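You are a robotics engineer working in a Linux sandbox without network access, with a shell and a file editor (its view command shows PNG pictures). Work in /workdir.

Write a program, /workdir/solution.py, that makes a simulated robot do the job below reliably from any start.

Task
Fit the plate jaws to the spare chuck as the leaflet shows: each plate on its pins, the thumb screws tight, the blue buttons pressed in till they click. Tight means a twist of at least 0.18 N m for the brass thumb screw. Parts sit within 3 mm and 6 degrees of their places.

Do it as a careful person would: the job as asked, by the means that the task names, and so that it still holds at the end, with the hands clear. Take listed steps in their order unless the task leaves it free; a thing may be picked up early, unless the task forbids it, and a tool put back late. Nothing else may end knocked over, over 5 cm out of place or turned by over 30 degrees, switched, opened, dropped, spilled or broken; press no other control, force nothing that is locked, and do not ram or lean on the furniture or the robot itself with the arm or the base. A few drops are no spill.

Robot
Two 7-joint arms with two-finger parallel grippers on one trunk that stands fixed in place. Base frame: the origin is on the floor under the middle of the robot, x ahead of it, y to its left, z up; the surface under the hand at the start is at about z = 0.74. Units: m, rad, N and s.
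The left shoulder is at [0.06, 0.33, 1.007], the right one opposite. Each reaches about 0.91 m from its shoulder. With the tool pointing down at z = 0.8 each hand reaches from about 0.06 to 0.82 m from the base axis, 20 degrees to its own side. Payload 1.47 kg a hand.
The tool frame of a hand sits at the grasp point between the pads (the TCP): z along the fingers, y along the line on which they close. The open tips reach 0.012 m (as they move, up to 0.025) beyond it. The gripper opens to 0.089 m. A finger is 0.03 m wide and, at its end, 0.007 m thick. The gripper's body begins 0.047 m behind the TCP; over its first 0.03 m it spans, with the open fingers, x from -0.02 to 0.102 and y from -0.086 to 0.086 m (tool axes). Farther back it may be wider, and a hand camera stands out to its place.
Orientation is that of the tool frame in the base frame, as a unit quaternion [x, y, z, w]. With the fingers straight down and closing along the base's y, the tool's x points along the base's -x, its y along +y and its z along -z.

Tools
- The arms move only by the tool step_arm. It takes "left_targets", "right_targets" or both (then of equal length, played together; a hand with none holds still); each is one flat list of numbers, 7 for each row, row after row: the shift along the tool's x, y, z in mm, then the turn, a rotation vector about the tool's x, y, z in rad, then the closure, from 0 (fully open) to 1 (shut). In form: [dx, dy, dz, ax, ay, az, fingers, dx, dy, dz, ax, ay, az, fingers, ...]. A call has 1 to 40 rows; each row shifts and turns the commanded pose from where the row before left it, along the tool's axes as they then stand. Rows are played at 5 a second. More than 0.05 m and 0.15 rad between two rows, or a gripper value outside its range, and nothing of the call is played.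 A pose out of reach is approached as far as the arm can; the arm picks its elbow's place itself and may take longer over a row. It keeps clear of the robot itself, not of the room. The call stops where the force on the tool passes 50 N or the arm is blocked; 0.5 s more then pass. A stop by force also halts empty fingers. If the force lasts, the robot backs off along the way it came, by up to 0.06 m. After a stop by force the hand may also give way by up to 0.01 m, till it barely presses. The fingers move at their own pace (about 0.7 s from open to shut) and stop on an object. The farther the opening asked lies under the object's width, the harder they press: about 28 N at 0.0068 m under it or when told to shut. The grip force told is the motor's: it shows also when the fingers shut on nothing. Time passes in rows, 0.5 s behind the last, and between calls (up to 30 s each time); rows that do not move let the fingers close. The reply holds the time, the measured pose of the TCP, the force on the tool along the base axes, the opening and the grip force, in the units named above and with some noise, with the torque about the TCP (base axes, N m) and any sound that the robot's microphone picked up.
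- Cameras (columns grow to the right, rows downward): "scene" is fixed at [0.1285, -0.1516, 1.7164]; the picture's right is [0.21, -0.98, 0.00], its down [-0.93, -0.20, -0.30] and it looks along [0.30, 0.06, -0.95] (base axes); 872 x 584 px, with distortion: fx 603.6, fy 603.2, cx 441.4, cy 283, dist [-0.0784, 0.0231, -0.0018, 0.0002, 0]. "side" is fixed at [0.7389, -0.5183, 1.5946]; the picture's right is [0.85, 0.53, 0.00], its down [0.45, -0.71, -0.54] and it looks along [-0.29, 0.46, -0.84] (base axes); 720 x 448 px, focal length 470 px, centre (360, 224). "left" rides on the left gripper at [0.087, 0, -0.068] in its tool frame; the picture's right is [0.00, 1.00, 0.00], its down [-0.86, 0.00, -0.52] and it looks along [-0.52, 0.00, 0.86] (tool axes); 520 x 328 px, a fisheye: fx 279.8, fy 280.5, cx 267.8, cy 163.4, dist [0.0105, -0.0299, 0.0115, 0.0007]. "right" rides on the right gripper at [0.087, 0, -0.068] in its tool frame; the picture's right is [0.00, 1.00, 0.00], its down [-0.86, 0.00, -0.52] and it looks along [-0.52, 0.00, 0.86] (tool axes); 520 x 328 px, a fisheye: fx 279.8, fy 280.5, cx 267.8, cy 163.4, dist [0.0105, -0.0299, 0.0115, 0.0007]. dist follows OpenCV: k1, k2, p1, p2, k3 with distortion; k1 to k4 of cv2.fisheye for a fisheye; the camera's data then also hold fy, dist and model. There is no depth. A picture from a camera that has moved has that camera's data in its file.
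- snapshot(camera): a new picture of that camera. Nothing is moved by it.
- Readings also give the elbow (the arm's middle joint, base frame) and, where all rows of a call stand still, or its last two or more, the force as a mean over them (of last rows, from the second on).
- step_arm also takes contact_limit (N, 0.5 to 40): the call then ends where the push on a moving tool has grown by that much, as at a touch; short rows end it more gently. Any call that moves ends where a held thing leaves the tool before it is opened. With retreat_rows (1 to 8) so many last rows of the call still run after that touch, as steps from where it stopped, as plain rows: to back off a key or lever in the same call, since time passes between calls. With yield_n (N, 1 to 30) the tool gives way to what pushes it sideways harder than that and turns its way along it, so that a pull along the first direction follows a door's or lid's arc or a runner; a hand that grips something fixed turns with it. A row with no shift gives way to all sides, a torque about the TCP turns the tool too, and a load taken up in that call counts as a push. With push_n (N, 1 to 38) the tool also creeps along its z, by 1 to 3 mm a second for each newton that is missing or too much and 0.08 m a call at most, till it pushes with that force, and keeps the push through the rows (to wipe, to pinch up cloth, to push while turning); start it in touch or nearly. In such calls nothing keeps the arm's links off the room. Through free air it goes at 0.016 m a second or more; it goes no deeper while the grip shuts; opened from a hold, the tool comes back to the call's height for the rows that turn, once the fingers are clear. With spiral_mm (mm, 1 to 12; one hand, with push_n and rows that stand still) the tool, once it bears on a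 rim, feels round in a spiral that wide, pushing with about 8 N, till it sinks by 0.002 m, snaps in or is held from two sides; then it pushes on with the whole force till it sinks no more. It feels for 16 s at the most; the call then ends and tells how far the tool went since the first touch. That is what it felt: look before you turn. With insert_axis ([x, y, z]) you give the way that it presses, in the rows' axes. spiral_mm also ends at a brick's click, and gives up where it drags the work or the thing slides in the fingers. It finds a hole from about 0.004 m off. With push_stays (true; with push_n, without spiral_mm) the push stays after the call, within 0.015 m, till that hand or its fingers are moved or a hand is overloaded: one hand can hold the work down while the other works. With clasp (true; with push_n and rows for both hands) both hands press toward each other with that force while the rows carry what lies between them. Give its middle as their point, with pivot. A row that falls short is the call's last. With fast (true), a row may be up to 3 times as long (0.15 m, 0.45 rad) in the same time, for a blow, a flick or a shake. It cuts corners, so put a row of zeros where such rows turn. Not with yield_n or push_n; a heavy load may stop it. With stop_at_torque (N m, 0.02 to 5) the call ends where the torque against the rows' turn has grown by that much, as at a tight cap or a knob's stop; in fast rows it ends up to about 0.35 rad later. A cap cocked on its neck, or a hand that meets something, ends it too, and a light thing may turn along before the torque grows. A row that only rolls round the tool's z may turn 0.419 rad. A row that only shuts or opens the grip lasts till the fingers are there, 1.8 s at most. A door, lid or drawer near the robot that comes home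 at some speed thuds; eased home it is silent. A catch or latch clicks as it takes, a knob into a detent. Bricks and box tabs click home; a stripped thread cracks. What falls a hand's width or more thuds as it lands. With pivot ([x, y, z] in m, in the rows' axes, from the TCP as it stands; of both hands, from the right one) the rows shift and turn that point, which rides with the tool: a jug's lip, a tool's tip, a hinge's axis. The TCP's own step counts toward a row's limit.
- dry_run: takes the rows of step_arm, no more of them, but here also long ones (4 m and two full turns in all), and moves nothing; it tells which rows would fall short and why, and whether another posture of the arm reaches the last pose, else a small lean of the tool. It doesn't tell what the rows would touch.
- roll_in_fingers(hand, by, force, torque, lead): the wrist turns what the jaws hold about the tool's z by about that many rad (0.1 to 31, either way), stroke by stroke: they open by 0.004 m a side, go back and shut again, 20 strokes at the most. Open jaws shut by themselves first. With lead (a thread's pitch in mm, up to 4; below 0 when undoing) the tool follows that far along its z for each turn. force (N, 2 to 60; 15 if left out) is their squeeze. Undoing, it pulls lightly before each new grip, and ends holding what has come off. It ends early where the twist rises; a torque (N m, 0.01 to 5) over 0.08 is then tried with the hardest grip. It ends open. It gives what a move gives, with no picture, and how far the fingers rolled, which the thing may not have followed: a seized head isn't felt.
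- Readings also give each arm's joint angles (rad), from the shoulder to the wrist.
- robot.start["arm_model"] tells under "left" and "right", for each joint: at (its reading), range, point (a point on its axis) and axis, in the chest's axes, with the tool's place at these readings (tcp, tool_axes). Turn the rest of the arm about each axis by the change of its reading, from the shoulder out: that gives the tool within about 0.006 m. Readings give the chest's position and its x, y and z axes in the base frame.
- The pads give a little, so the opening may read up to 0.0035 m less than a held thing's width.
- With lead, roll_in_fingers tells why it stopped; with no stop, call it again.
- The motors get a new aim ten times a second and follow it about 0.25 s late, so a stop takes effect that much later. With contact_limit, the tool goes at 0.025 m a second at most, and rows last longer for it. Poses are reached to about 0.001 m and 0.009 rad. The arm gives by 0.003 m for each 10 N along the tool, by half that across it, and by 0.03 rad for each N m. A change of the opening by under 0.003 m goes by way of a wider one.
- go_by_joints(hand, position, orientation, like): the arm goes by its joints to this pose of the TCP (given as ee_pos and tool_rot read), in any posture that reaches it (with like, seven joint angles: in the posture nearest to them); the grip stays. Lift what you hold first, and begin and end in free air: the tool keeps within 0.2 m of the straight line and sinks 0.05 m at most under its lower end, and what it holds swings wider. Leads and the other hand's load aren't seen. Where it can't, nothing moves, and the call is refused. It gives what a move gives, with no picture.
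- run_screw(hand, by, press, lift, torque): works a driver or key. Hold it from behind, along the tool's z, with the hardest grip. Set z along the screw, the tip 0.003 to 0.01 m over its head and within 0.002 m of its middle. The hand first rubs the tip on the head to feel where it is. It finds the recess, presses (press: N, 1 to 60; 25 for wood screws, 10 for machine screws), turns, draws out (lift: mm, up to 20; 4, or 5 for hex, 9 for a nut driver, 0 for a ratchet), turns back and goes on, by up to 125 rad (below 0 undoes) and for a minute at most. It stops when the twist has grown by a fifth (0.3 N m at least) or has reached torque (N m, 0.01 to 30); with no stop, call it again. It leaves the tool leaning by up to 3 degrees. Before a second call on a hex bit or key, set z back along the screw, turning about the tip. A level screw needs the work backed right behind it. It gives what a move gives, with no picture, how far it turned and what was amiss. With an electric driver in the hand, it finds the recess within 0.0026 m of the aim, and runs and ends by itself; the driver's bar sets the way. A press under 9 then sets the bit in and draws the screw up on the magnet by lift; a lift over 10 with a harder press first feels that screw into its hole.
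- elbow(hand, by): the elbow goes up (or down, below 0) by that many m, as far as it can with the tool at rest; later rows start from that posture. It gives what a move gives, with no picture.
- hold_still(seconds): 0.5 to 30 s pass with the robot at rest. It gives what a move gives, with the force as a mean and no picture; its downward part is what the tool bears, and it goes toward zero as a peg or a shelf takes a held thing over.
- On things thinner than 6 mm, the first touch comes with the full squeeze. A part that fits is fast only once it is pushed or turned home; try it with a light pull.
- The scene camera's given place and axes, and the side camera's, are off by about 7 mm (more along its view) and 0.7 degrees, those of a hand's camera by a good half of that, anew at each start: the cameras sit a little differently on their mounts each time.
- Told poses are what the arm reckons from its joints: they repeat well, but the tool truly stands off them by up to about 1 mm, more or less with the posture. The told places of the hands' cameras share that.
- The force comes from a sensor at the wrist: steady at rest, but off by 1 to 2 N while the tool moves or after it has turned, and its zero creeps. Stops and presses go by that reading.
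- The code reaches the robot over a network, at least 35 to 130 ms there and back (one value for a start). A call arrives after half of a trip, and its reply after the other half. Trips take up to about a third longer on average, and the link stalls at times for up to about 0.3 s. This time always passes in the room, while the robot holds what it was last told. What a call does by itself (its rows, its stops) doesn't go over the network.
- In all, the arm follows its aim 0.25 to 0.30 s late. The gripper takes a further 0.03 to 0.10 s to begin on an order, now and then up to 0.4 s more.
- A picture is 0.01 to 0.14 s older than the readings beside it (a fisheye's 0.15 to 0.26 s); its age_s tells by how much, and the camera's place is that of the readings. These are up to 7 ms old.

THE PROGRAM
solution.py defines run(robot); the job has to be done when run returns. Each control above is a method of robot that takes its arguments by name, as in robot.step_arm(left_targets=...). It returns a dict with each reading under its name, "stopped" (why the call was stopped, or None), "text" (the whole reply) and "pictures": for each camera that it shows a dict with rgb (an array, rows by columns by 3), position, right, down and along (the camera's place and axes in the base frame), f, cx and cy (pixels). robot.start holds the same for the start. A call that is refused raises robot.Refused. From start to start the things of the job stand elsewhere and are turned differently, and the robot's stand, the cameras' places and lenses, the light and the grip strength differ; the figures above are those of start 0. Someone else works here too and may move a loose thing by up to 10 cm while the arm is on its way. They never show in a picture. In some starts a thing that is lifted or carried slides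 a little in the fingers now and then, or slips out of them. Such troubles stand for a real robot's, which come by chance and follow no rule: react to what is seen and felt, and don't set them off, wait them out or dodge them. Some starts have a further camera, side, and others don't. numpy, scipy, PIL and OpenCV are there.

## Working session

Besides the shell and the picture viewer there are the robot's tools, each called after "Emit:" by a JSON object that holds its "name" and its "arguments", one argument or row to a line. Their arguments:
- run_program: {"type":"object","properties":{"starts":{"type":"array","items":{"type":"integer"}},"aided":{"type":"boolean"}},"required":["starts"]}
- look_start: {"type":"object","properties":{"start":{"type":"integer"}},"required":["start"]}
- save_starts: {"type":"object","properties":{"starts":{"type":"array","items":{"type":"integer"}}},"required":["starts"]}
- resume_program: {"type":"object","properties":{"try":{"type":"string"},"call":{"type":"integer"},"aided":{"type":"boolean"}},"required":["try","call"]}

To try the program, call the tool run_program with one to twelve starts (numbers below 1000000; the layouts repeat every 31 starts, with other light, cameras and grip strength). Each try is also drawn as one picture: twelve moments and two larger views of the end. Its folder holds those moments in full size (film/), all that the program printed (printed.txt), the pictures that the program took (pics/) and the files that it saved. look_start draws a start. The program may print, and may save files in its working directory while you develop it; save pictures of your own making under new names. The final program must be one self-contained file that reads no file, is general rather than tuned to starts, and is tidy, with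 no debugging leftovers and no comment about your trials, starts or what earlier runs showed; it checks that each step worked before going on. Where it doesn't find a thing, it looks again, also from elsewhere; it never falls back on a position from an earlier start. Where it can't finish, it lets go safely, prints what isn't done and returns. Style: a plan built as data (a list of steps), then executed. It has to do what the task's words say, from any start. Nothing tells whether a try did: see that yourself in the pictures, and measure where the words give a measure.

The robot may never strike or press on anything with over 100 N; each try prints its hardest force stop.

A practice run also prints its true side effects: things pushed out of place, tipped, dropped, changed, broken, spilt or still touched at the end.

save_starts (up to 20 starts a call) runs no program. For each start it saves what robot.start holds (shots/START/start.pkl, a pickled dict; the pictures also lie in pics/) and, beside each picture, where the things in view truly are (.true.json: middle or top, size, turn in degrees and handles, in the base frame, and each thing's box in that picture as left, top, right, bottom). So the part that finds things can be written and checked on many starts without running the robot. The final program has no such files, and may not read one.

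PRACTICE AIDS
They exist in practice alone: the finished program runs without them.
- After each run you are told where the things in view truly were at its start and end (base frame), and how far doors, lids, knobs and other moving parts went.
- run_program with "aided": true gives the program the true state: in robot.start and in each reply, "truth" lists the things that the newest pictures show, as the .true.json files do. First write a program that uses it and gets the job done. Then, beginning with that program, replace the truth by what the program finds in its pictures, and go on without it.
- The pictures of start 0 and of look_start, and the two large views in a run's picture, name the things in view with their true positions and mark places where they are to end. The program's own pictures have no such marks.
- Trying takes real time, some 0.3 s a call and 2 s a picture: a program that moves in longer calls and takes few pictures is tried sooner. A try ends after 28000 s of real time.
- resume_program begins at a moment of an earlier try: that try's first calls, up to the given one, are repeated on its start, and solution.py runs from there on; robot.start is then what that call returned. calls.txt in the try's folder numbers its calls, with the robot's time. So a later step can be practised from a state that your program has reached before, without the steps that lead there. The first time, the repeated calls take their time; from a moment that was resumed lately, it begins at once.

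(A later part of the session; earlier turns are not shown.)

```bash
cd /workdir && cat src/e_parts.py src/f_plates.py src/g_grips.py
```

```text
# ---------------------------------------------------------------- finding screws and buttons

OUTLINE_NORMALS = circle(48)[:25]
SPOKES = 32


def off_outline(sections, centres, axes, eyes, rays):
    """By how much each ray passes outside the part's outline; poses along the first axis, rays along the second."""
    end_on = axes @ rays.T
    side_on = np.sqrt(np.maximum(1 - end_on ** 2, 1e-8))
    offsets = eyes - centres[:, None]
    offsets = offsets - (offsets * rays).sum(axis=-1, keepdims=True) * rays
    along = (offsets * axes[:, None]).sum(axis=-1) / side_on
    beside = np.sqrt(np.maximum((offsets ** 2).sum(axis=-1) - along ** 2, 0))
    cos, sin = OUTLINE_NORMALS.T
    lengthwise = side_on[..., None] * cos
    round_about = np.sqrt(1 - lengthwise ** 2)
    reach = along[..., None] * cos + beside[..., None] * sin
    return np.min([(reach - np.maximum(t0 * lengthwise + r0 * round_about, t1 * lengthwise + r1 * round_about)).max(axis=-1)
                   for t0, t1, r0, r1 in sections], axis=0)


def coloured(kind):
    """The sections that have the part's colour: all but the steel shank."""
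    return kind.looks, *kind.sections[1:-1]


def outlines(kind):
    """The outlines that show as edges: of the coloured body, and of either face of the head."""
    t0, t1, r0, r1 = kind.looks
    return coloured(kind), [(t0, t0, r0, r0)], [(t1, t1, r1, r1)]


def edges_in(view, part, which, within=None, held=False):
    """Edge points near one of the part's outlines, or else where its colour ends: eye, ray, weight, which."""
    kind, sections = part.kind, outlines(part.kind)[which]
    middle = part.at(sections[0][0]) if which else part.centre
    sight = middle - view.eye
    pixel_size = np.linalg.norm(sight) / view.focal[0]
    radii = np.arange(3 * MM, kind.radius + 9 * MM, pixel_size / 3)
    spokes = circle(SPOKES) @ across(unit(sight))
    points = middle + spokes[:, None] * radii[:, None]
    pixels = view.project(points)
    colours = cv2.remap(view.rgb.astype(np.float32), *pixels.astype(np.float32).transpose(2, 0, 1), cv2.INTER_CUBIC)
    steps = np.linalg.norm(cv2.GaussianBlur(np.gradient(colours, axis=1), (0, 0), 1.5, sigmaY=0.01), axis=2) * 3
    tint, index = sample(view.tint(kind), pixels), np.arange(len(radii))
    beyond = tint[:, np.minimum(index + 6, index[-1])]
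    before = np.max([tint[:, np.maximum(index - back, 0)] for back in (3, 6, 9)], axis=0)
    likely = np.sqrt(steps) * (beyond if which else 1 - beyond)
    if within:
        rays = unit(points[:, ::6] - view.eye).reshape(-1, 3)
        off = off_outline(sections, part.centre[None], part.axis[None], view.eye, rays).reshape(len(spokes), -1)
        off = np.array([np.interp(radii, radii[::6], row, right=1) for row in off])
        likely *= (0.4 + 0.6 * before) * np.exp(-0.5 * (off / within) ** 2)
    else:
        likely *= before
    likely[:, 1:-1] *= (steps[:, 1:-1] >= steps[:, :-2]) & (steps[:, 1:-1] >= steps[:, 2:])
    likely[:, [0, -1]] = 0
    rows, best = np.arange(len(spokes)), likely.argmax(axis=1)
    ends, pixels = points[rows, best], pixels[rows, best]
    keep = (likely[rows, best] > 1.1) & view.inside(pixels) & (held | (sample(view.fingers(), pixels) == 0))
    rays = unit(ends - view.eye)
    if which:
        keep &= off_outline(coloured(kind), part.centre[None], part.axis[None], view.eye, rays)[0] < -3 * pixel_size
    trust = ramp(likely[rows, best], 0, 3) / (0.2 * MM + 0.3 * pixel_size)
    return np.c_[np.tile(view.eye, (len(rays), 1)), rays, trust, np.full(len(rays), which)][keep]


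def fit_outline(kind, centres, axes, edges, rounds=8, firm=(0.02, 0.02, 0.3)):
    """Fit several poses to the edges at once; firm holds them near their start (per mm aside and up, per rad)."""
    def moved(x):
        return centres + x[:, :3] * MM, unit(axes + (x[:, None, 3:] @ sideways)[:, 0] * 0.1)

    def misses(x):
        poses = moved(x)
        return np.hstack([off_outline(sections, *poses, own[:, :3], own[:, 3:6]) * own[:, 6]
                          for sections, own in groups if len(own)])

    groups = [(sections, edges[edges[:, 7] == which]) for which, sections in enumerate(outlines(kind))]
    sideways, x = across(axes), np.zeros((len(axes), 5))
    stiffness = np.repeat([firm[0], firm[1], firm[2] * 0.1], [2, 1, 2]) ** 2
    for scale in np.geomspace(3, 1, rounds):
        miss = misses(x)
        J = np.stack([(misses(x + step) - miss) / 0.1 for step in 0.1 * np.eye(5)], axis=-1)
        weighted = np.swapaxes(J / (1 + (miss / scale) ** 2)[..., None], 1, 2)
        normal = weighted @ J + np.diag(stiffness + 0.3)
        x -= np.clip(np.linalg.solve(normal, weighted @ miss[..., None] + (stiffness * x)[..., None])[..., 0], -3, 3)
    return *moved(x), 1 / (1 + misses(x) ** 2)


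def shank_shown(views, part):
    """How clearly a steel shank shows where this pose puts it, from 0 up."""
    t0, t1, radius, _ = part.kind.sections[-1]
    contrasts = []
    for view in views:
        line = np.array([part.at(t) for t in np.linspace(t0 + 2 * MM, t1 - MM, 6)])
        rays = unit(line - view.eye)
        behind = rays[0] @ part.axis > 0
        shown = off_outline(coloured(part.kind), part.centre[None], part.axis[None], view.eye, rays)[0] > MM
        sideways = unit(np.cross(rays, part.axis))
        pixels = view.project(line[:, None] + sideways[:, None] * (np.array([-2, -0.6, 0, 0.6, 2]) * radius)[:, None])
        keep = (shown | ~behind) & view.inside(pixels).all(axis=1) & (sample(view.fingers(), pixels).max(axis=1) == 0)
        colours = np.stack([np.log(sample(view.gray, pixels) + 10), *(2 * sample(hue, pixels) for hue in view.hues())], -1)
        steps = np.linalg.norm(colours[:, 1:4, None] - colours[:, None, [0, 4]], axis=-1).min(axis=2).max(axis=1)
        contrasts += list((np.minimum(steps, 0.6) - sample(view.tint(part.kind), pixels[:, 2]) * 0.3 - 0.2)[keep])
    return np.sum(contrasts) / (len(contrasts) + 6)


def rest_gap(part, ground):
    """How far the part floats over what it rests on; below 0, how far it sinks in."""
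    rings = part.slices(5)
    in_hole = np.linalg.norm(ground.holes[:, :2] - part.at(part.kind.tip)[:2], axis=1).min() < 4 * MM
    points = (rings[:-1] if in_hole and part.lean < 25 * DEG else rings).reshape(-1, 3)
    gaps = points[:, 2:] - ground.height(points[:, None, :2] + circle(8) * 3 * MM)
    return float(np.clip(0, gaps.min(), gaps.max(axis=1).min()))


def refine(views, part, held=False, **options):
    """Fit a pose to the edges near its outlines; gives the part and the share of its outline that edges bear out."""
    for within in (2.5 * MM, 1.5 * MM):
        edges = np.vstack([edges_in(view, part, which, within, held) for view in views
                           for which in (0, 1 if (part.centre - view.eye) @ part.axis > 0 else 2)])
        if len(edges) < 12:
            return part, 0.0
        edges = edges[np.argsort(edges[:, 7], kind="stable")]
        centres, axes, agreement = fit_outline(part.kind, part.centre[None], part.axis[None], edges, 5, **options)
        part = Part(part.kind, centres[0], axes[0])
    return part, agreement[0] @ np.where(edges[:, 7] == 0, 1, 0.4) / (SPOKES * len(views))


def fit_part(views, kind, centre, ground):
    """The pose that best explains the colour patch at this place, and how well it does."""
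    rough = Part(kind, centre, -UP)
    edges = np.vstack([edges_in(view, rough, 0) for view in views])
    if len(edges) < 24:
        return rough, 0.0
    axes = unit(np.vstack([-UP, np.c_[circle(5), -np.ones(5)], np.c_[circle(8)[:4], np.zeros(4)]]))
    centres, axes, agreement = fit_outline(kind, np.tile(centre, (len(axes), 1)), axes, edges[::1 + len(edges) // 130])
    order, starts = np.argsort(-agreement.mean(axis=1)), []
    for k in order:
        if (agreement[k].mean() > agreement[order[0]].mean() - 0.12 and len(starts) < 2
                and all(abs(axes[k] @ other.axis) < 0.96 for other in starts)):
            starts.append(Part(kind, centres[k], axes[k]))
    fits = [(*refine(views, Part(kind, start.centre, sense * start.axis)), 0) for start in starts for sense in (1, -1)]
    fits += [(*refine(views, Part(kind, starts[0].centre, axis), firm=(0.02, 0.02, 1000)), 0.04) for axis in (UP, -UP)]

    def merit(fit):
        part, share, bonus = fit
        floating = np.clip(abs(rest_gap(part, ground)) - 1.5 * MM, 0, 6 * MM)
        return share + bonus + 0.5 * shank_shown(views, part) - 40 * floating

    return max(fits, key=merit)[:2]


def showing(views, part, ground):
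    """The views that have a free sight of the part's head."""
    def free(view):
        pixel = view.project(part.centre)
        sight = part.centre + np.linspace(15 * MM, 120 * MM, 22)[:, None] * unit(view.eye - part.centre)
        return (view.inside(pixel, 8) and sample(view.fingers(), pixel[None])[0] == 0
                and np.all(sight[:, 2] > ground.height(sight)))

    return [view for view in views if free(view)]


def borne_out(views, part, within=3 * MM):
    """The part as these views show it, if it is still about where it was; else None."""
    seen, share = refine(views, part, firm=(0.1, 5, 8))
    still = np.linalg.norm(seen.centre - part.centre) < within and angle_between(seen.axis, part.axis) < 14 * DEG
    return seen if still and share > 0.3 else None


def find_parts(views, kind, ground, places, known):
    """The parts of this kind, other than the known ones, that two or more views show near these places."""
    def explain(part):
        for view, row in zip(views, votes):
            sight = part.centre - view.eye
            row[np.linalg.norm(np.cross(unit(places - view.eye), sight), axis=1) < kind.radius + 4 * MM] = 0

    votes = np.array([view.votes(kind, places) for view in views])
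    keep = votes.sum(axis=0) > 0.9
    votes, places, found = votes[:, keep], places[keep], []
    for part in known:
        explain(part)
    while votes.size and votes.sum(axis=0).max() > 0.9:
        best = votes.sum(axis=0).argmax()
        rough = Part(kind, places[best], -UP)
        voters = [view for view, vote in zip(views, votes[:, best]) if vote > 0.25]
        dazzled = [view for view in showing(views, rough, ground)
                   if view not in voters and sample(view.gray, view.project(rough.centre[None]))[0] > 205]
        part, share = fit_part(voters + dazzled, kind, rough.centre, ground) if len(voters) > 1 else (rough, 0)
        good = share + 0.25 * np.sort(votes[:, best])[-3:].mean() > 0.62 and abs(rest_gap(part, ground)) < 8 * MM
        votes[:, np.linalg.norm(places - rough.centre, axis=1) < 12 * MM] = 0
        if good and all(np.linalg.norm(part.centre - other.centre) > 15 * MM for other in known + found):
            part.axis = next((axis for axis in (UP, -UP) if angle_between(part.axis, axis) < 4 * DEG), part.axis)
            found.append(part)
            explain(part)
    return found


def places_over(ground, low, high):
    """Places on a grid between two corners where the middle of a head could be."""
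    grid = np.stack(np.meshgrid(*(np.arange(a, b, 4 * MM) for a, b in zip(low, high))), axis=-1).reshape(-1, 2)
    return np.vstack([np.c_[grid, ground.height(grid) + lift] for lift in np.arange(6, 36, 5.5) * MM])


# ---------------------------------------------------------------- finding plates

def fit_plate(views, guess, within=4 * MM, firm=0.0):
    """The pose of the plate whose holes show near this guess, or None; firm holds its height and tilt."""
    for within in (within, 1.5 * MM):
        matches = [(view, *view.match(holes_of(guess), within, guess[:3, :3])) for view in views]
        matches = [match for match in matches if len(match[1]) >= 2]
        shown = {hole for _, kept, _ in matches for hole in kept}
        if len(shown) < 3 or not shown & {3, 4}:
            return None

        def misses(x):
            holes = holes_of(guess @ nudge(x))[:, :3]
            return np.concatenate([(view.project(holes[kept]) - pixels).ravel() for view, kept, pixels in matches]
                                  + [x[2:5] * (firm + np.array([0, 0.01, 0.01]))])

        fit = least_squares(misses, np.zeros(6), loss="soft_l1", f_scale=0.3)
        guess = guess @ nudge(fit.x)
    return guess if np.quantile(np.abs(fit.fun), 0.7) < 1.0 else None


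def plate_guesses(view):
    """Level poses that put a plate's holes on dots of the picture."""
    guesses = []
    for height in in_mm(12, 22, 30, 42, 60, 82):
        dots = view.hit(view.dots(), height)
        tree = cKDTree(dots)
        for i, j in tree.query_pairs(29 * MM):
            middle, along = (dots[i] + dots[j]) / 2, dots[j] - dots[i]
            if np.linalg.norm(along) > 22 * MM and tree.query(middle)[0] < 2 * MM:
                for side in (-1, 1):
                    guess = pose(middle, turn((np.arctan2(along[1], along[0]) + side * np.pi / 2) * UP))
                    misses = tree.query(holes_of(guess)[:, :3])[0]
                    if misses[3:].min() < 7 * MM:
                        guesses.append((np.minimum(misses, 7 * MM).sum(), guess, view))
    return guesses


def find_plates(views, ground):
    found = []
    for _, guess, view in sorted((guess for view in views for guess in plate_guesses(view)), key=lambda g: g[0]):
        sight = unit(guess[:3, 3] - view.eye)
        if all(np.linalg.norm(np.cross(sight, plate[:3, 3] - view.eye)) > 15 * MM for plate in found):
            plate = fit_plate([view], guess, 7 * MM)
            if plate is not None and plate[2, 2] > 0.7 and -10 * MM < plate[2, 3] < 120 * MM:
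                better = fit_plate(views, plate, 5 * MM)
                plate = plate if better is None else better
                if np.quantile(apply(plate, PLATE_OUTLINE)[:, 2] - ground.height(apply(plate, PLATE_OUTLINE)), 0.15) > 3 * MM:
                    found.append(plate)
    return found


def register(view, holes):
    """Correct a view's poses by the known holes that it shows; gives how many those are."""
    for within in (3 * MM, 1.5 * MM):
        kept, pixels = view.match(holes, within)
        if len(kept) < 2:
            return 0

        def change(x):
            about = pose(view.tool[:3, 3])
            return about @ nudge(x) @ inverse(about)

        def misses(x):
            return np.r_[(view.project(holes[kept, :3], change(x) @ view.camera) - pixels).ravel(), x[:3] * 0.15, x[3:] * 0.06]

        correction = change(least_squares(misses, np.zeros(6), loss="soft_l1", f_scale=0.3).x)
        view.camera, view.tool = correction @ view.camera, correction @ view.tool
    return len(kept)


# ---------------------------------------------------------------- choosing how to hold a part

BENDS = np.arange(-170, 181, 10) * DEG
OFFSETS = np.array([[x, 0, -depth] for x, depth in
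                    product(range(-16, 17, 4), (-9.5, -7.7, -5.5, -3.5, -1.5, 0.5, 2, 3.5, 5.5))]) * MM
STEEPEST = 70 * DEG
FINGER_PLAY = 9 * MM


def skin(rings, step):
    """Points on the sides of a body, given the corners of its cross sections."""
    def between(a, b):
        return np.linspace(a, b, int(np.linalg.norm(b - a, axis=-1).max() / step) + 2)

    return np.vstack([between(ring[k - 1], ring[k]) for pair in zip(rings, rings[1:])
                      for ring in between(*pair) for k in range(len(ring))])


def box_rings(*sections):
    """Cross sections along the tool's z, each given as z, x from, x to and half its width in mm."""
    return np.array([[[x0, -y, z], [x1, -y, z], [x1, y, z], [x0, y, z]] for z, x0, x1, y in sections]) * MM


HAND_BODY = np.vstack([skin(rings, 9 * MM) for rings in (
    box_rings((-43, 0, 0, 54), (-43, -24, 24, 54), (-75, -28, 28, 54), (-100, -39, 39, 48), (-215, -46, 46, 46)),
    box_rings((-80, -35, -35, 20), (-80, -60, -35, 20), (-122, -60, -35, 20)),
    box_rings((-62, 90, 94, 30), (-73, 25, 100, 30), (-86, 25, 106, 30), (-125, 25, 80, 30)))])


@cache
def hand_points(narrow, wide):
    """A few points on the finger tips, and points on the whole hand, as the fingers move between two openings."""
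    rings = finger_rings(narrow)
    rings[:, 2:] = finger_rings(wide)[:, 2:]
    face = rings[0].copy()
    face[2:] = rings[0, 1::-1]
    tips, fingers = skin([face, rings[0]], 4 * MM), np.vstack([skin(rings[:4], 4 * MM), skin(rings[3:], 7 * MM)])
    tips, fingers = (np.unique(np.vstack([points, points * [1, -1, 1]]).round(6), axis=0) for points in (tips, fingers))
    return tips[::3], np.vstack([tips, fingers, HAND_BODY])


def way_out(poses):
    """The steepest way out from round a part: square to the line on which the fingers close."""
    closing = poses[..., :3, 1]
    return unit(UP - closing * closing[..., 2:])


def room_score(margins):
    return np.where(margins > 0, np.interp(margins, Terrain.MARGINS, (-6, -3, -1.5, -0.5, 0)), -np.inf)


@dataclass(eq=False)
class Holds:
    """Ways to pinch a part, in the tool's frame: its axis by bend; its centre and a score by bend and offset."""
    width: float
    axes: np.ndarray
    centres: np.ndarray
    firmness: np.ndarray

    @classmethod
    def pinching(cls, kind, width, axes, along, contacts, doubt=0):
        """The holds at a place along the axis; contacts are the points round it that the pads could touch."""
        reach = tip_reach(width)
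        middles = OFFSETS + reach * UP
        touched = middles[:, None] + contacts[:, None]
        inside = np.minimum(PAD_HALF_WIDTH - np.abs(touched[..., 0]), reach - touched[..., 2])
        surfaces = np.array([Part(kind, -along * axis, axis).slices().reshape(-1, 3) for axis in axes])
        too_wide = np.where(np.abs(surfaces[..., 1]) > width / 2 + 0.5 * MM, surfaces[..., 2], np.inf).min(axis=1)
        usable = (inside.max(axis=-1) > 2.5 * MM) & (too_wide[:, None] + OFFSETS[:, 2] > MM)
        firmness = np.where(usable, 8 * np.sqrt(ramp(inside, 0, 4 * MM).mean(axis=-1)) - 8 - doubt, -np.inf)
        return cls(width, axes, middles - along * axes[:, None], firmness)

    @classmethod
    def only(cls, held, width):
        return cls(width, held.axis[None], held.centre[None, None], np.zeros((1, 1)))

    def poses(self, part):
        """The poses of the hand, by bend, offset and roll about the part's axis."""
        def frames(sides, axes):
            sides, axes = np.broadcast_arrays(sides, axes)
            return np.stack([np.cross(sides, axes), sides, axes], axis=-1)

        level = unit(np.cross(UP, part.axis) + [0, 1e-6, 0])
        rolled = frames(circle(24) @ [level, np.cross(part.axis, level)], part.axis)
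        turns = rolled @ np.swapaxes(frames(across(self.axes)[:, 0], self.axes), 1, 2)[:, None, None]
        poses = np.tile(np.eye(4), (*self.firmness.shape, len(rolled), 1, 1))
        poses[..., :3, :3] = turns
        poses[..., :3, 3] = part.centre - (turns @ self.centres[:, :, None, :, None])[..., 0]
        return poses


@cache
def holds_for(kind):
    """A part is held across its head; in tight places also across its shank or by the faces of its head."""
    (t0, t1, radius, _), (s0, s1, thin, _) = kind.sections[0], kind.sections[-1]
    bent, line = np.c_[np.sin(BENDS), 0 * BENDS, np.cos(BENDS)], np.linspace(-0.45, 0.45, 9)[:, None]
    ring = np.insert(circle(12), 1, 0, axis=1) * 0.85 * radius
    return (Holds.pinching(kind, 2 * radius, bent, 0, bent[:, None] * line * (t1 - t0)),
            Holds.pinching(kind, 2 * thin, bent, (s0 + s1) / 2, bent[:, None] * line * (s1 - s0), 2),
            Holds.pinching(kind, t1 - t0, np.array([[0, 1.0, 0], [0, -1.0, 0]]), 0, np.array([ring, ring]), 1))


class Grips:
    """The scored poses of one hand round a part. The costly checks are made only for those that would be chosen."""

    def __init__(self, arm, terrain, part, holds):
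        self.arm, self.terrain, self.poses = arm, terrain, holds.poses(part)
        tips, self.body = hand_points(holds.width, holds.width + FINGER_PLAY)
        tilts, rolls = np.arccos(np.clip(-self.poses[..., 2, 2], -1, 1)), np.abs(self.poses[..., 2, 1])
        twists = wrap(hand_yaw(self.poses) - arm.bearing(part.centre))
        self.ease = -(tilts / (60 * DEG)) ** 2 - (tilts / (55 * DEG)) ** 6 - 3 * rolls - 0.02 * twists ** 2
        self.ease -= 4 * arm.distrust(self.poses)
        self.scores = np.full(tilts.shape, -np.inf)
        some = (tilts < STEEPEST) & (rolls < 0.75) & (self.poses[..., 2, 0] > -0.66) & np.isfinite(holds.firmness)[..., None]
        self.scores[some] = self.ease[some] + room_score(terrain.clearance(self.poses[some], tips))
        self.checked = set()

    def check(self, bend, offset):
        """Check the best roll for this hold; gives its pose if that had been done before."""
        roll = self.scores[bend, offset].argmax()
        if (bend, roll) in self.checked:
            return self.poses[bend, offset, roll]
        self.checked.add((bend, roll))
        some = np.flatnonzero(np.isfinite(self.scores[bend, :, roll]))
        poses = self.poses[bend, some, roll]
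        margins = self.terrain.clearance(poses, self.body)
        for back in in_mm(8, 20, 40) if abs(poses[0, 2, 1]) > 0.02 else ():
            margins = np.minimum(margins, self.terrain.clearance(shifted(poses, back * way_out(poses)), self.body))
        if margins.any() and not self.arm.can_work_at(poses[margins.argmax()], self.terrain):
            margins = 0 * margins
        self.scores[bend, some, roll] = self.ease[bend, some, roll] + room_score(margins)
        return None


def best_hold(values, least, *ends):
    """The hold that scores best with its grips at each end: the score and the poses, or None under the least score."""
    while True:
        totals = values + sum(grips.scores.max(axis=2) for grips in ends)
        best = np.unravel_index(totals.argmax(), totals.shape)
        if totals[best] <= least:
            return None
        poses = [grips.check(*best) for grips in ends]
        if all(T is not None for T in poses):
            return totals[best], *poses


def set_down(kind, place, axis):
    """A part with this axis just over a flat place."""
    return Part(kind, place + (MM - Part(kind, np.zeros(3), axis).slices()[..., 2].min()) * UP, axis)


@dataclass
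class Move:
    risk: float
    arm: Arm
    part: Part
    grip: np.ndarray
    width: float
    target: Part
    rest: Part


class Router:
    """Finds the least risky way for a part to a hole. On the way it may be set down at stops, to be gripped anew."""
    LEAST, EASY, MOST = 3.0, 8.5, 70.0
    # At the racks' edges, where a steep hand has room: x, y and the direction of the part's tip.
    FLAT_PLACES = ((89, -232, 90), (-21, -249, 90), (-73, -249, 90), (-110, -161, 0), (-110, -213, 0), (89, -138, -90))

    def __init__(self, arms, terrain, goal):
        self.arms, self.terrain, self.goal, self.known = arms, terrain, goal, {}
        kind = goal.kind

        def crowding(place, reach):
            around = place[:2] + np.vstack([circle(32) * r for r in np.arange(0, reach, 3 * MM)])
            return np.mean(terrain.height(around) > place[2] + MM)

        holes = SCREW_RACK if kind is SCREW else RACK_HOLES
        holes = sorted((hole for hole in holes if not crowding(hole, 18 * MM)), key=lambda hole: crowding(hole, 70 * MM))
        stands, beds, tops = [standing(kind, hole, 0.6 * (kind.tip - kind.shoulder)) for hole in holes], [], []
        for x, y, heading in self.FLAT_PLACES:
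            place = np.array([x * MM, y * MM, (SCREW_RACK if x > 30 else BUTTON_RACK)[0, 2]])
            tip = turn(heading * DEG * UP)[:, 0]
            if not crowding(place + 8 * MM * tip, 24 * MM):
                bed, top = set_down(kind, place, tip), set_down(kind, place + 5 * MM * tip, UP)
                beds.append((bed, bed, set_down(kind, place - 3 * MM * tip, unit(tip + 0.47 * UP))))
                tops.append((top, top))
        # A stop is the pose in which the part comes to rest, then the poses in which it may be let go.
        self.stops = [(stand, stand) for stand in stands], beds, tops

    def remembered(self, make, *key):
            self.known[key] = make(*key)

    def move(self, part, target, most):
        """The best single move under this risk; the head's sides and the first arm are preferred."""
        best, bend = None, 21 * DEG if target is self.goal else np.pi
        for holds, arm in product(holds_for(part.kind)[:1 if target.lean < 45 * DEG else None], self.arms):
            values = np.where(holds.axes[:, 2:] >= np.cos(bend), holds.firmness, -np.inf) - self.LEAST
            ends = [self.remembered(Grips, arm, self.terrain, part, holds)] if values.max() > -most else []
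            if ends and best_hold(values, -most, *ends):
                found = best_hold(values, -most, *ends, self.remembered(Grips, arm, self.terrain, target, holds))
                if found:
                    best, most = Move(-found[0], arm, part, found[1], holds.width, target, target), -found[0] - 2.5
        return best

    def route(self, part, levels=3, direct=True):
        """The first move of the best way by so many levels of stops, with the risk of the whole way; or None."""
        best = self.move(part, self.goal, self.MOST) if direct else None
        for level, stops in enumerate(self.stops[:levels]):
            tried = 0
            for rest, *targets in stops:
                if tried == 2 or (best and best.risk < (2 * level + 2) * self.LEAST + 1):
                    break
                onward = self.remembered(self.route, rest, level, level == 0)
                for target in targets[:1 if part.lean < 120 * DEG else 2] if onward else ():
                    move = self.move(part, target, (best.risk - 1 if best else self.MOST) - onward.risk)
                    if move:
                        best = replace(move, risk=move.risk + onward.risk, rest=rest)
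                tried += bool(onward and best)
        return best
```

```bash
cd /workdir && cat src/h_bench.py src/j_plan.py
```

```text
# ---------------------------------------------------------------- the bench

PARKING = {"right": pose([-0.03, -0.39, 0.27], hand_turn(0)), "left": pose([-0.1, 0.45, 0.29], hand_turn(0))}
NO_LOAD = np.zeros((0, 3))

# Sights as x and y of what is looked at, the hand's yaw and tilt, and the camera's distance; in mm and degrees.
SURVEYS = {"right": ((20, -230, 90, 25, 270), (-70, -200, 90, 10, 230), (110, -200, 90, 10, 230), (20, -20, 90, 25, 280),
                     (90, -110, 0, 20, 270), (-60, -110, 0, 20, 270), (100, -10, -90, 10, 260), (-70, -10, -90, 10, 260),
                     (20, -220, -90, 25, 270)),
           "left": ((10, 200, -90, 25, 280), (0, -40, -90, 20, 250), (0, 0, 0, 15, 280), (0, -70, 90, 0, 260),
                    (0, -30, 90, 10, 210), (10, 160, 90, 20, 280))}
OUTSKIRTS = {"right": ((-70, -360, 90, 20, 280), (150, -340, 90, 20, 280), (170, -180, 0, 35, 290), (-150, -150, 0, 15, 260),
                       (150, -340, -90, 20, 280), (-70, -360, -90, 20, 280)),
             "left": ((-80, 130, 90, 10, 260), (130, 130, 90, 10, 260), (170, 30, 0, 35, 290), (-150, 60, 0, 15, 260),
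                      (130, 290, -90, 15, 280), (-80, 290, -90, 15, 280))}


class Bench:
    """What is known of the things on the table, and the looking and travelling over it."""

    def __init__(self, robot):
        self.robot = robot
        self.arms = self.right, self.left = Arm(robot, "right"), Arm(robot, "left")
        self.working = self.right
        self.ground, self.chuck, self.calibrated = bare_board(), np.eye(4), False
        self.parts, self.plates = [], []
        # The jaws that bear a plate, and how deep a part is in each socket that has one.
        self.seated, self.depths = set(), {}

    # ---- what is known

    def seat(self, jaw):
        return seat_of(self.chuck, jaw)

    def fitted(self, socket, depth=None):
        return standing(socket.kind, holes_of(self.seat(socket.jaw))[socket.index], depth or self.depths[socket])

    def chuck_holes(self):
        """The open holes on top of the chuck, be they in a bare jaw or in its plate."""
        holes = [holes_of(self.seat(jaw))[index] for jaw in JAWS if jaw in self.seated
                 for index in range(len(PLATE_HOLES)) if Socket(jaw, index) not in self.depths]
        holes += [[*self.seat(jaw)[:2, 3], *JAW_HOLES[0, 2:]] for jaw in JAWS if jaw not in self.seated]
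        return np.array(holes)

    def terrain(self, without=(), seated=()):
        """The terrain, as if these things were gone and these jaws had plates; unscrewed plates get a wide berth."""
        terrain = Terrain(self.ground.heights)
        terrain.holes = np.vstack([RACK_HOLES, self.chuck_holes()])
        terrain.add_chuck(self.chuck)
        for jaw in self.seated.union(seated):
            terrain.add_plate(self.seat(jaw), 0 if Socket(jaw, 0) in self.depths else 4 * MM)
        for thing in self.plates + self.parts + [self.fitted(socket) for socket in self.depths]:
            if not any(thing is other for other in without):
                (terrain.add_part if isinstance(thing, Part) else terrain.add_plate)(thing)
        return terrain

    def forget(self, thing):
        self.parts, self.plates = ([other for other in things if other is not thing] for things in (self.parts, self.plates))

    def loose(self, kind):
        return [part for part in self.parts if part.kind is kind]

    def missing(self):
        return (len(self.plates) + len(self.seated) < len(JAWS)
                or any(sum(thing.kind is kind for thing in (*self.parts, *self.depths)) < kind.count for kind in (SCREW, BUTTON)))

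    # ---- travelling

    def hands(self):
        return self.arms if self.working is self.right else self.arms[::-1]

    def travel(self, arm, goal, load=NO_LOAD):
        """Bring a hand to a pose, with the other one out of its way."""
        if arm is not self.working:
            self.travel(self.working, PARKING[self.working.side])
            self.working = arm
        if arm.stray > 0.6 and not len(load):
            self.straighten(arm)
        self.go_over(arm, goal, load)
        if arm.stray > 1.0 and not len(load):
            self.straighten(arm)
            self.go_over(arm, goal, load)

    def go_over(self, arm, goal, load):
        """Go up, over and down, at the lowest level where the hand and its load clear everything; a load stays over the table."""
        terrain, start, nearest = self.terrain(), arm.pose, TABLE_EDGE + 80 * MM if len(load) else -1.0
        terrain.lift(50 * MM)
        gaps = sorted(round(gap, 3) for gap in (arm.gap, arm.gap if len(load) else (1 - arm.closure) * FULL_GAP))
        body = np.vstack([hand_points(*gaps)[1], load])
        for level in np.arange(min(start[2, 3], goal[2, 3]), 0.42, 12 * MM):
            first, last = (shifted(T, max(level - T[2, 3], 0) * UP) for T in (start, goal))
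            corners = [first, arm.eased(first, nearest), arm.eased(last, nearest), last]
            poses = [T for a, b in zip(corners, corners[1:]) for T in arm.way(arm.board @ a, arm.board @ b, 9 * MM)]
            if terrain.clearance(shifted(inverse(arm.board) @ poses, -10 * MM * UP), body).min() > 5 * MM:
                return arm.fly(*corners, goal, stride=(30 if len(load) else 42) * MM)
        raise Trouble(f"the {arm.side} hand has no free way")

    def straighten(self, arm):
        """Turning the hand makes the elbow stray; swing it back up, high enough for the hand's swerve."""
        high = shifted(arm.pose, max(0.15 + 0.06 * arm.stray - arm.pose[2, 3], 0) * UP)
        if arm.reaches(arm.eased(high)):
            arm.move(high, arm.eased(high))
            with suppress(self.robot.Refused):
                arm.swing(arm.eased(high))

    # ---- looking

    def look_over(self, arm, sights):
        """Yield a view for each of these sights that the hand has room for."""
        terrain = self.terrain()
        arm.set_gap(FULL_GAP, now=False)
        for x, y, yaw, tilt, distance in sights:
            T = arm.looking_at(np.array([x, y, 25]) * MM, yaw * DEG, tilt * DEG, distance * MM)
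            lowered = shifted(T, -15 * MM * UP)[None]
            if arm.reaches(T) and terrain.clearance(lowered, hand_points(FULL_GAP, FULL_GAP)[1])[0] > 5 * MM:
                self.travel(arm, T)
                yield arm.look()

    def find_the_board(self):
        """Find the board roughly, in the first picture or else from places over the table."""
        arm = self.right
        view = arm.view_of(self.robot.start["pictures"]["right"])
        self.left.swing(PARKING["left"])
        for x, y in ((-0.05, -0.3), (-0.05, -0.15), (-0.17, -0.3), (0.05, -0.3), (-0.05, -0.4), (-0.05, 0.0), (None, None)):
            score, found = find_pattern(view, KIT_HOLES, turned=40, moved=0.5)
            if score >= 7:
                self.left.board = self.right.board = arm.board @ found
                return
            if x is not None:
                arm.fly(pose([x, y, 0.29], hand_turn(0, 25 * DEG)))
                view = arm.look()
        raise Trouble("the board is not to be seen")

    def survey(self):
        """Calibrate both hands' cameras on the kit's holes, and find all things."""
        views = []
        for arm in self.arms:
            arm.board = self.right.board
            own = list(self.look_over(arm, SURVEYS[arm.side]))
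            arm.calibrate(own)
            views += own
        self.calibrated = True
        add_cloths(self.ground, views)
        add_leaflet(self.ground, views)
        self.take_stock(views)
        self.search(views=views)

    def take_stock(self, views):
        """Forget the loose things that these views show to be gone, and note those that they show anew."""
        for plate in find_plates(views, self.ground):
            if all(np.linalg.norm(plate[:3, 3] - self.seat(jaw)[:3, 3]) > 10 * MM for jaw in self.seated):
                if plate[2, 2] > np.cos(3 * DEG):
                    plate = pose(plate[:3, 3], turn(np.arctan2(plate[1, 0], plate[0, 0]) * UP))
                self.plates = [plate] + [old for old in self.plates if np.linalg.norm(old[:3, 3] - plate[:3, 3]) > 30 * MM]
        for part in self.parts:
            near = [view for view in views if np.linalg.norm(view.eye - part.centre) < 0.3]
            near = showing(near, part, self.terrain([part]))
            if len(near) > 1 and not any(borne_out([view], part, 4 * MM) for view in near):
                self.forget(part)
        ground = self.terrain(without=self.parts)
        places = places_over(ground, (TABLE_EDGE - 15 * MM, -0.48), (0.32, 0.42))
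        for kind in (SCREW, BUTTON):
            known = self.loose(kind) + [self.fitted(socket) for socket in self.depths if socket.kind is kind]
            self.parts[:0] = find_parts(views, kind, ground, places, known)

    def search(self, near=None, views=()):
        """Look for missing things: first round a place, then all over the board, then farther out."""
        rounds = [(arm, sights[arm.side]) for sights in (SURVEYS, OUTSKIRTS)[bool(views):] for arm in self.arms]
        if near is not None:
            x, y = np.clip(near[:2] / MM, (-150, -340), (170, 280))
            rounds[:0] = [(self.working, [(x, y, yaw, 12, 240) for yaw in (90, 0, -90)]),
                          (self.working, [(x, y, yaw, 30, 290) for yaw in (-120, -45, 45, 120)])]
        views = list(views)
        for arm, sights in rounds:
            if not self.missing():
                break
            for view in self.look_over(arm, sights):
                register(view, np.vstack([RACK_HOLES, self.chuck_holes()]))
                views.append(view)
            if len(views) > 1:
                self.take_stock(views[-15:])

    def locate_chuck(self, view, turned=4, moved=8 * MM):
        """The chuck stands loose on the board: bring its pose up to date by the holes that a view shows."""
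        holes = self.chuck_holes()
        _, change = find_pattern(view, holes, turned, moved)
        if change is None:
            return
        kept, pixels = view.match(holes_of(change, holes), 3 * MM)
        if len(kept) >= (3 if moved < 10 * MM else 4):
            def misses(x):
                return (view.project(apply(level_nudge(x) @ change, holes[kept, :3])) - pixels).ravel()

            fit = least_squares(misses, np.zeros(3), loss="soft_l1")
            if np.quantile(np.abs(fit.fun), 0.7) < 1.5:
                self.chuck = level_nudge(fit.x) @ change @ self.chuck

    def sits_well(self, view, jaw):
        register(view, self.chuck_holes())
        seat = self.seat(jaw)
        seen = fit_plate([view], seat)
        return (seen is not None and np.linalg.norm(seen[:3, 3] - seat[:3, 3]) < 2.5 * MM
                and np.linalg.norm(turn_vector(seat[:3, :3].T @ seen[:3, :3])) < 3.5 * DEG)

    def inspect(self):
        """Look down on the chuck; a plate or part that no view shows in its place no longer counts as fitted."""
        jaws, sockets = {jaw for jaw in self.seated if Socket(jaw, 0) not in self.depths}, set(self.depths)
        x, y = self.chuck[:2, 3] / MM
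        for arm in self.hands():
            for view in self.look_over(arm, [(x, y, yaw, 20, 250) for yaw in (0, 70, -70)]):
                self.locate_chuck(view, turned=30, moved=0.11)
                jaws = {jaw for jaw in jaws if not self.sits_well(view, jaw)}
                sockets = {socket for socket in sockets if not borne_out([view], self.fitted(socket))}
                if not jaws and not sockets:
                    return True
        self.seated -= jaws
        self.depths = {socket: depth for socket, depth in self.depths.items() if socket not in sockets}
        return False


# ---------------------------------------------------------------- the plan

@dataclass
class Step:
    """A step is done once its action has run through; if it has a test, for as long as that holds."""
    name: str
    action: Callable
    test: Callable = None
    tries: int = 8
    ran: bool = False

    def is_done(self):
        return self.test() if self.test else self.ran


def make_plan(fitter):
    """The leaflet's steps in its order, after the looking and the laying ready."""
    def plate_step(jaw):
        return Step(f"set a plate on the pins of the {jaw} jaw", partial(fitter.fit_jaw_plate, jaw), lambda: jaw in fitter.seated)

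    def part_step(name, action, socket, depth, tries=8):
        return Step(f"{name} the {socket.jaw} plate", partial(action, socket), lambda: fitter.depths.get(socket, 0) >= depth, tries)

    screws = [Socket(jaw, 0) for jaw in JAWS]
    buttons = [Socket(jaw, index) for jaw in ("far", "right", "left", "near") for index in (3, 4)]
    return [
        Step("find the board", fitter.find_the_board, tries=1),
        Step("find the plates, screws and buttons", fitter.survey, tries=3),
        Step("stand awkward screws and buttons in the racks", fitter.make_ready, tries=12),
        *(plate_step(jaw) for jaw in JAWS),
        *(part_step("set a thumb screw into", fitter.set_screw, socket, SET_IN) for socket in screws),
        *(part_step("run down the thumb screw of", fitter.run_down, socket, RUN_DOWN, tries=4) for socket in screws),
        *(part_step("tighten the thumb screw of", fitter.tighten, socket, SCREWED_HOME, tries=3) for socket in screws),
        *(part_step(f"press button {socket.index - 2} into", fitter.press_button, socket, CLICKED_HOME) for socket in buttons),
        Step("look the work over", fitter.check_all, tries=4),
        Step("take the hands clear", fitter.withdraw, tries=2),
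    ]


def attempt(name, action, robot):
    try:
        action()
        return True
    except (Trouble, robot.Refused) as trouble:
        print(f"{name}: {trouble}")
        return False


def run(robot):
    fitter = Fitter(robot)
    plan = make_plan(fitter)
    while (open_steps := [step for step in plan if not step.is_done()]) and open_steps[0].tries:
        step = open_steps[0]
        step.tries -= 1
        step.ran = attempt(step.name, step.action, robot)
        if step.ran:
            print("Done:", step.name)
        else:
            attempt("look again", fitter.recover, robot)
    if open_steps:
        attempt("let go", fitter.let_go, robot)
        attempt("take the hands clear", fitter.withdraw, robot)
        print("Not done:", *(step.name for step in open_steps), sep="\n  ")
```

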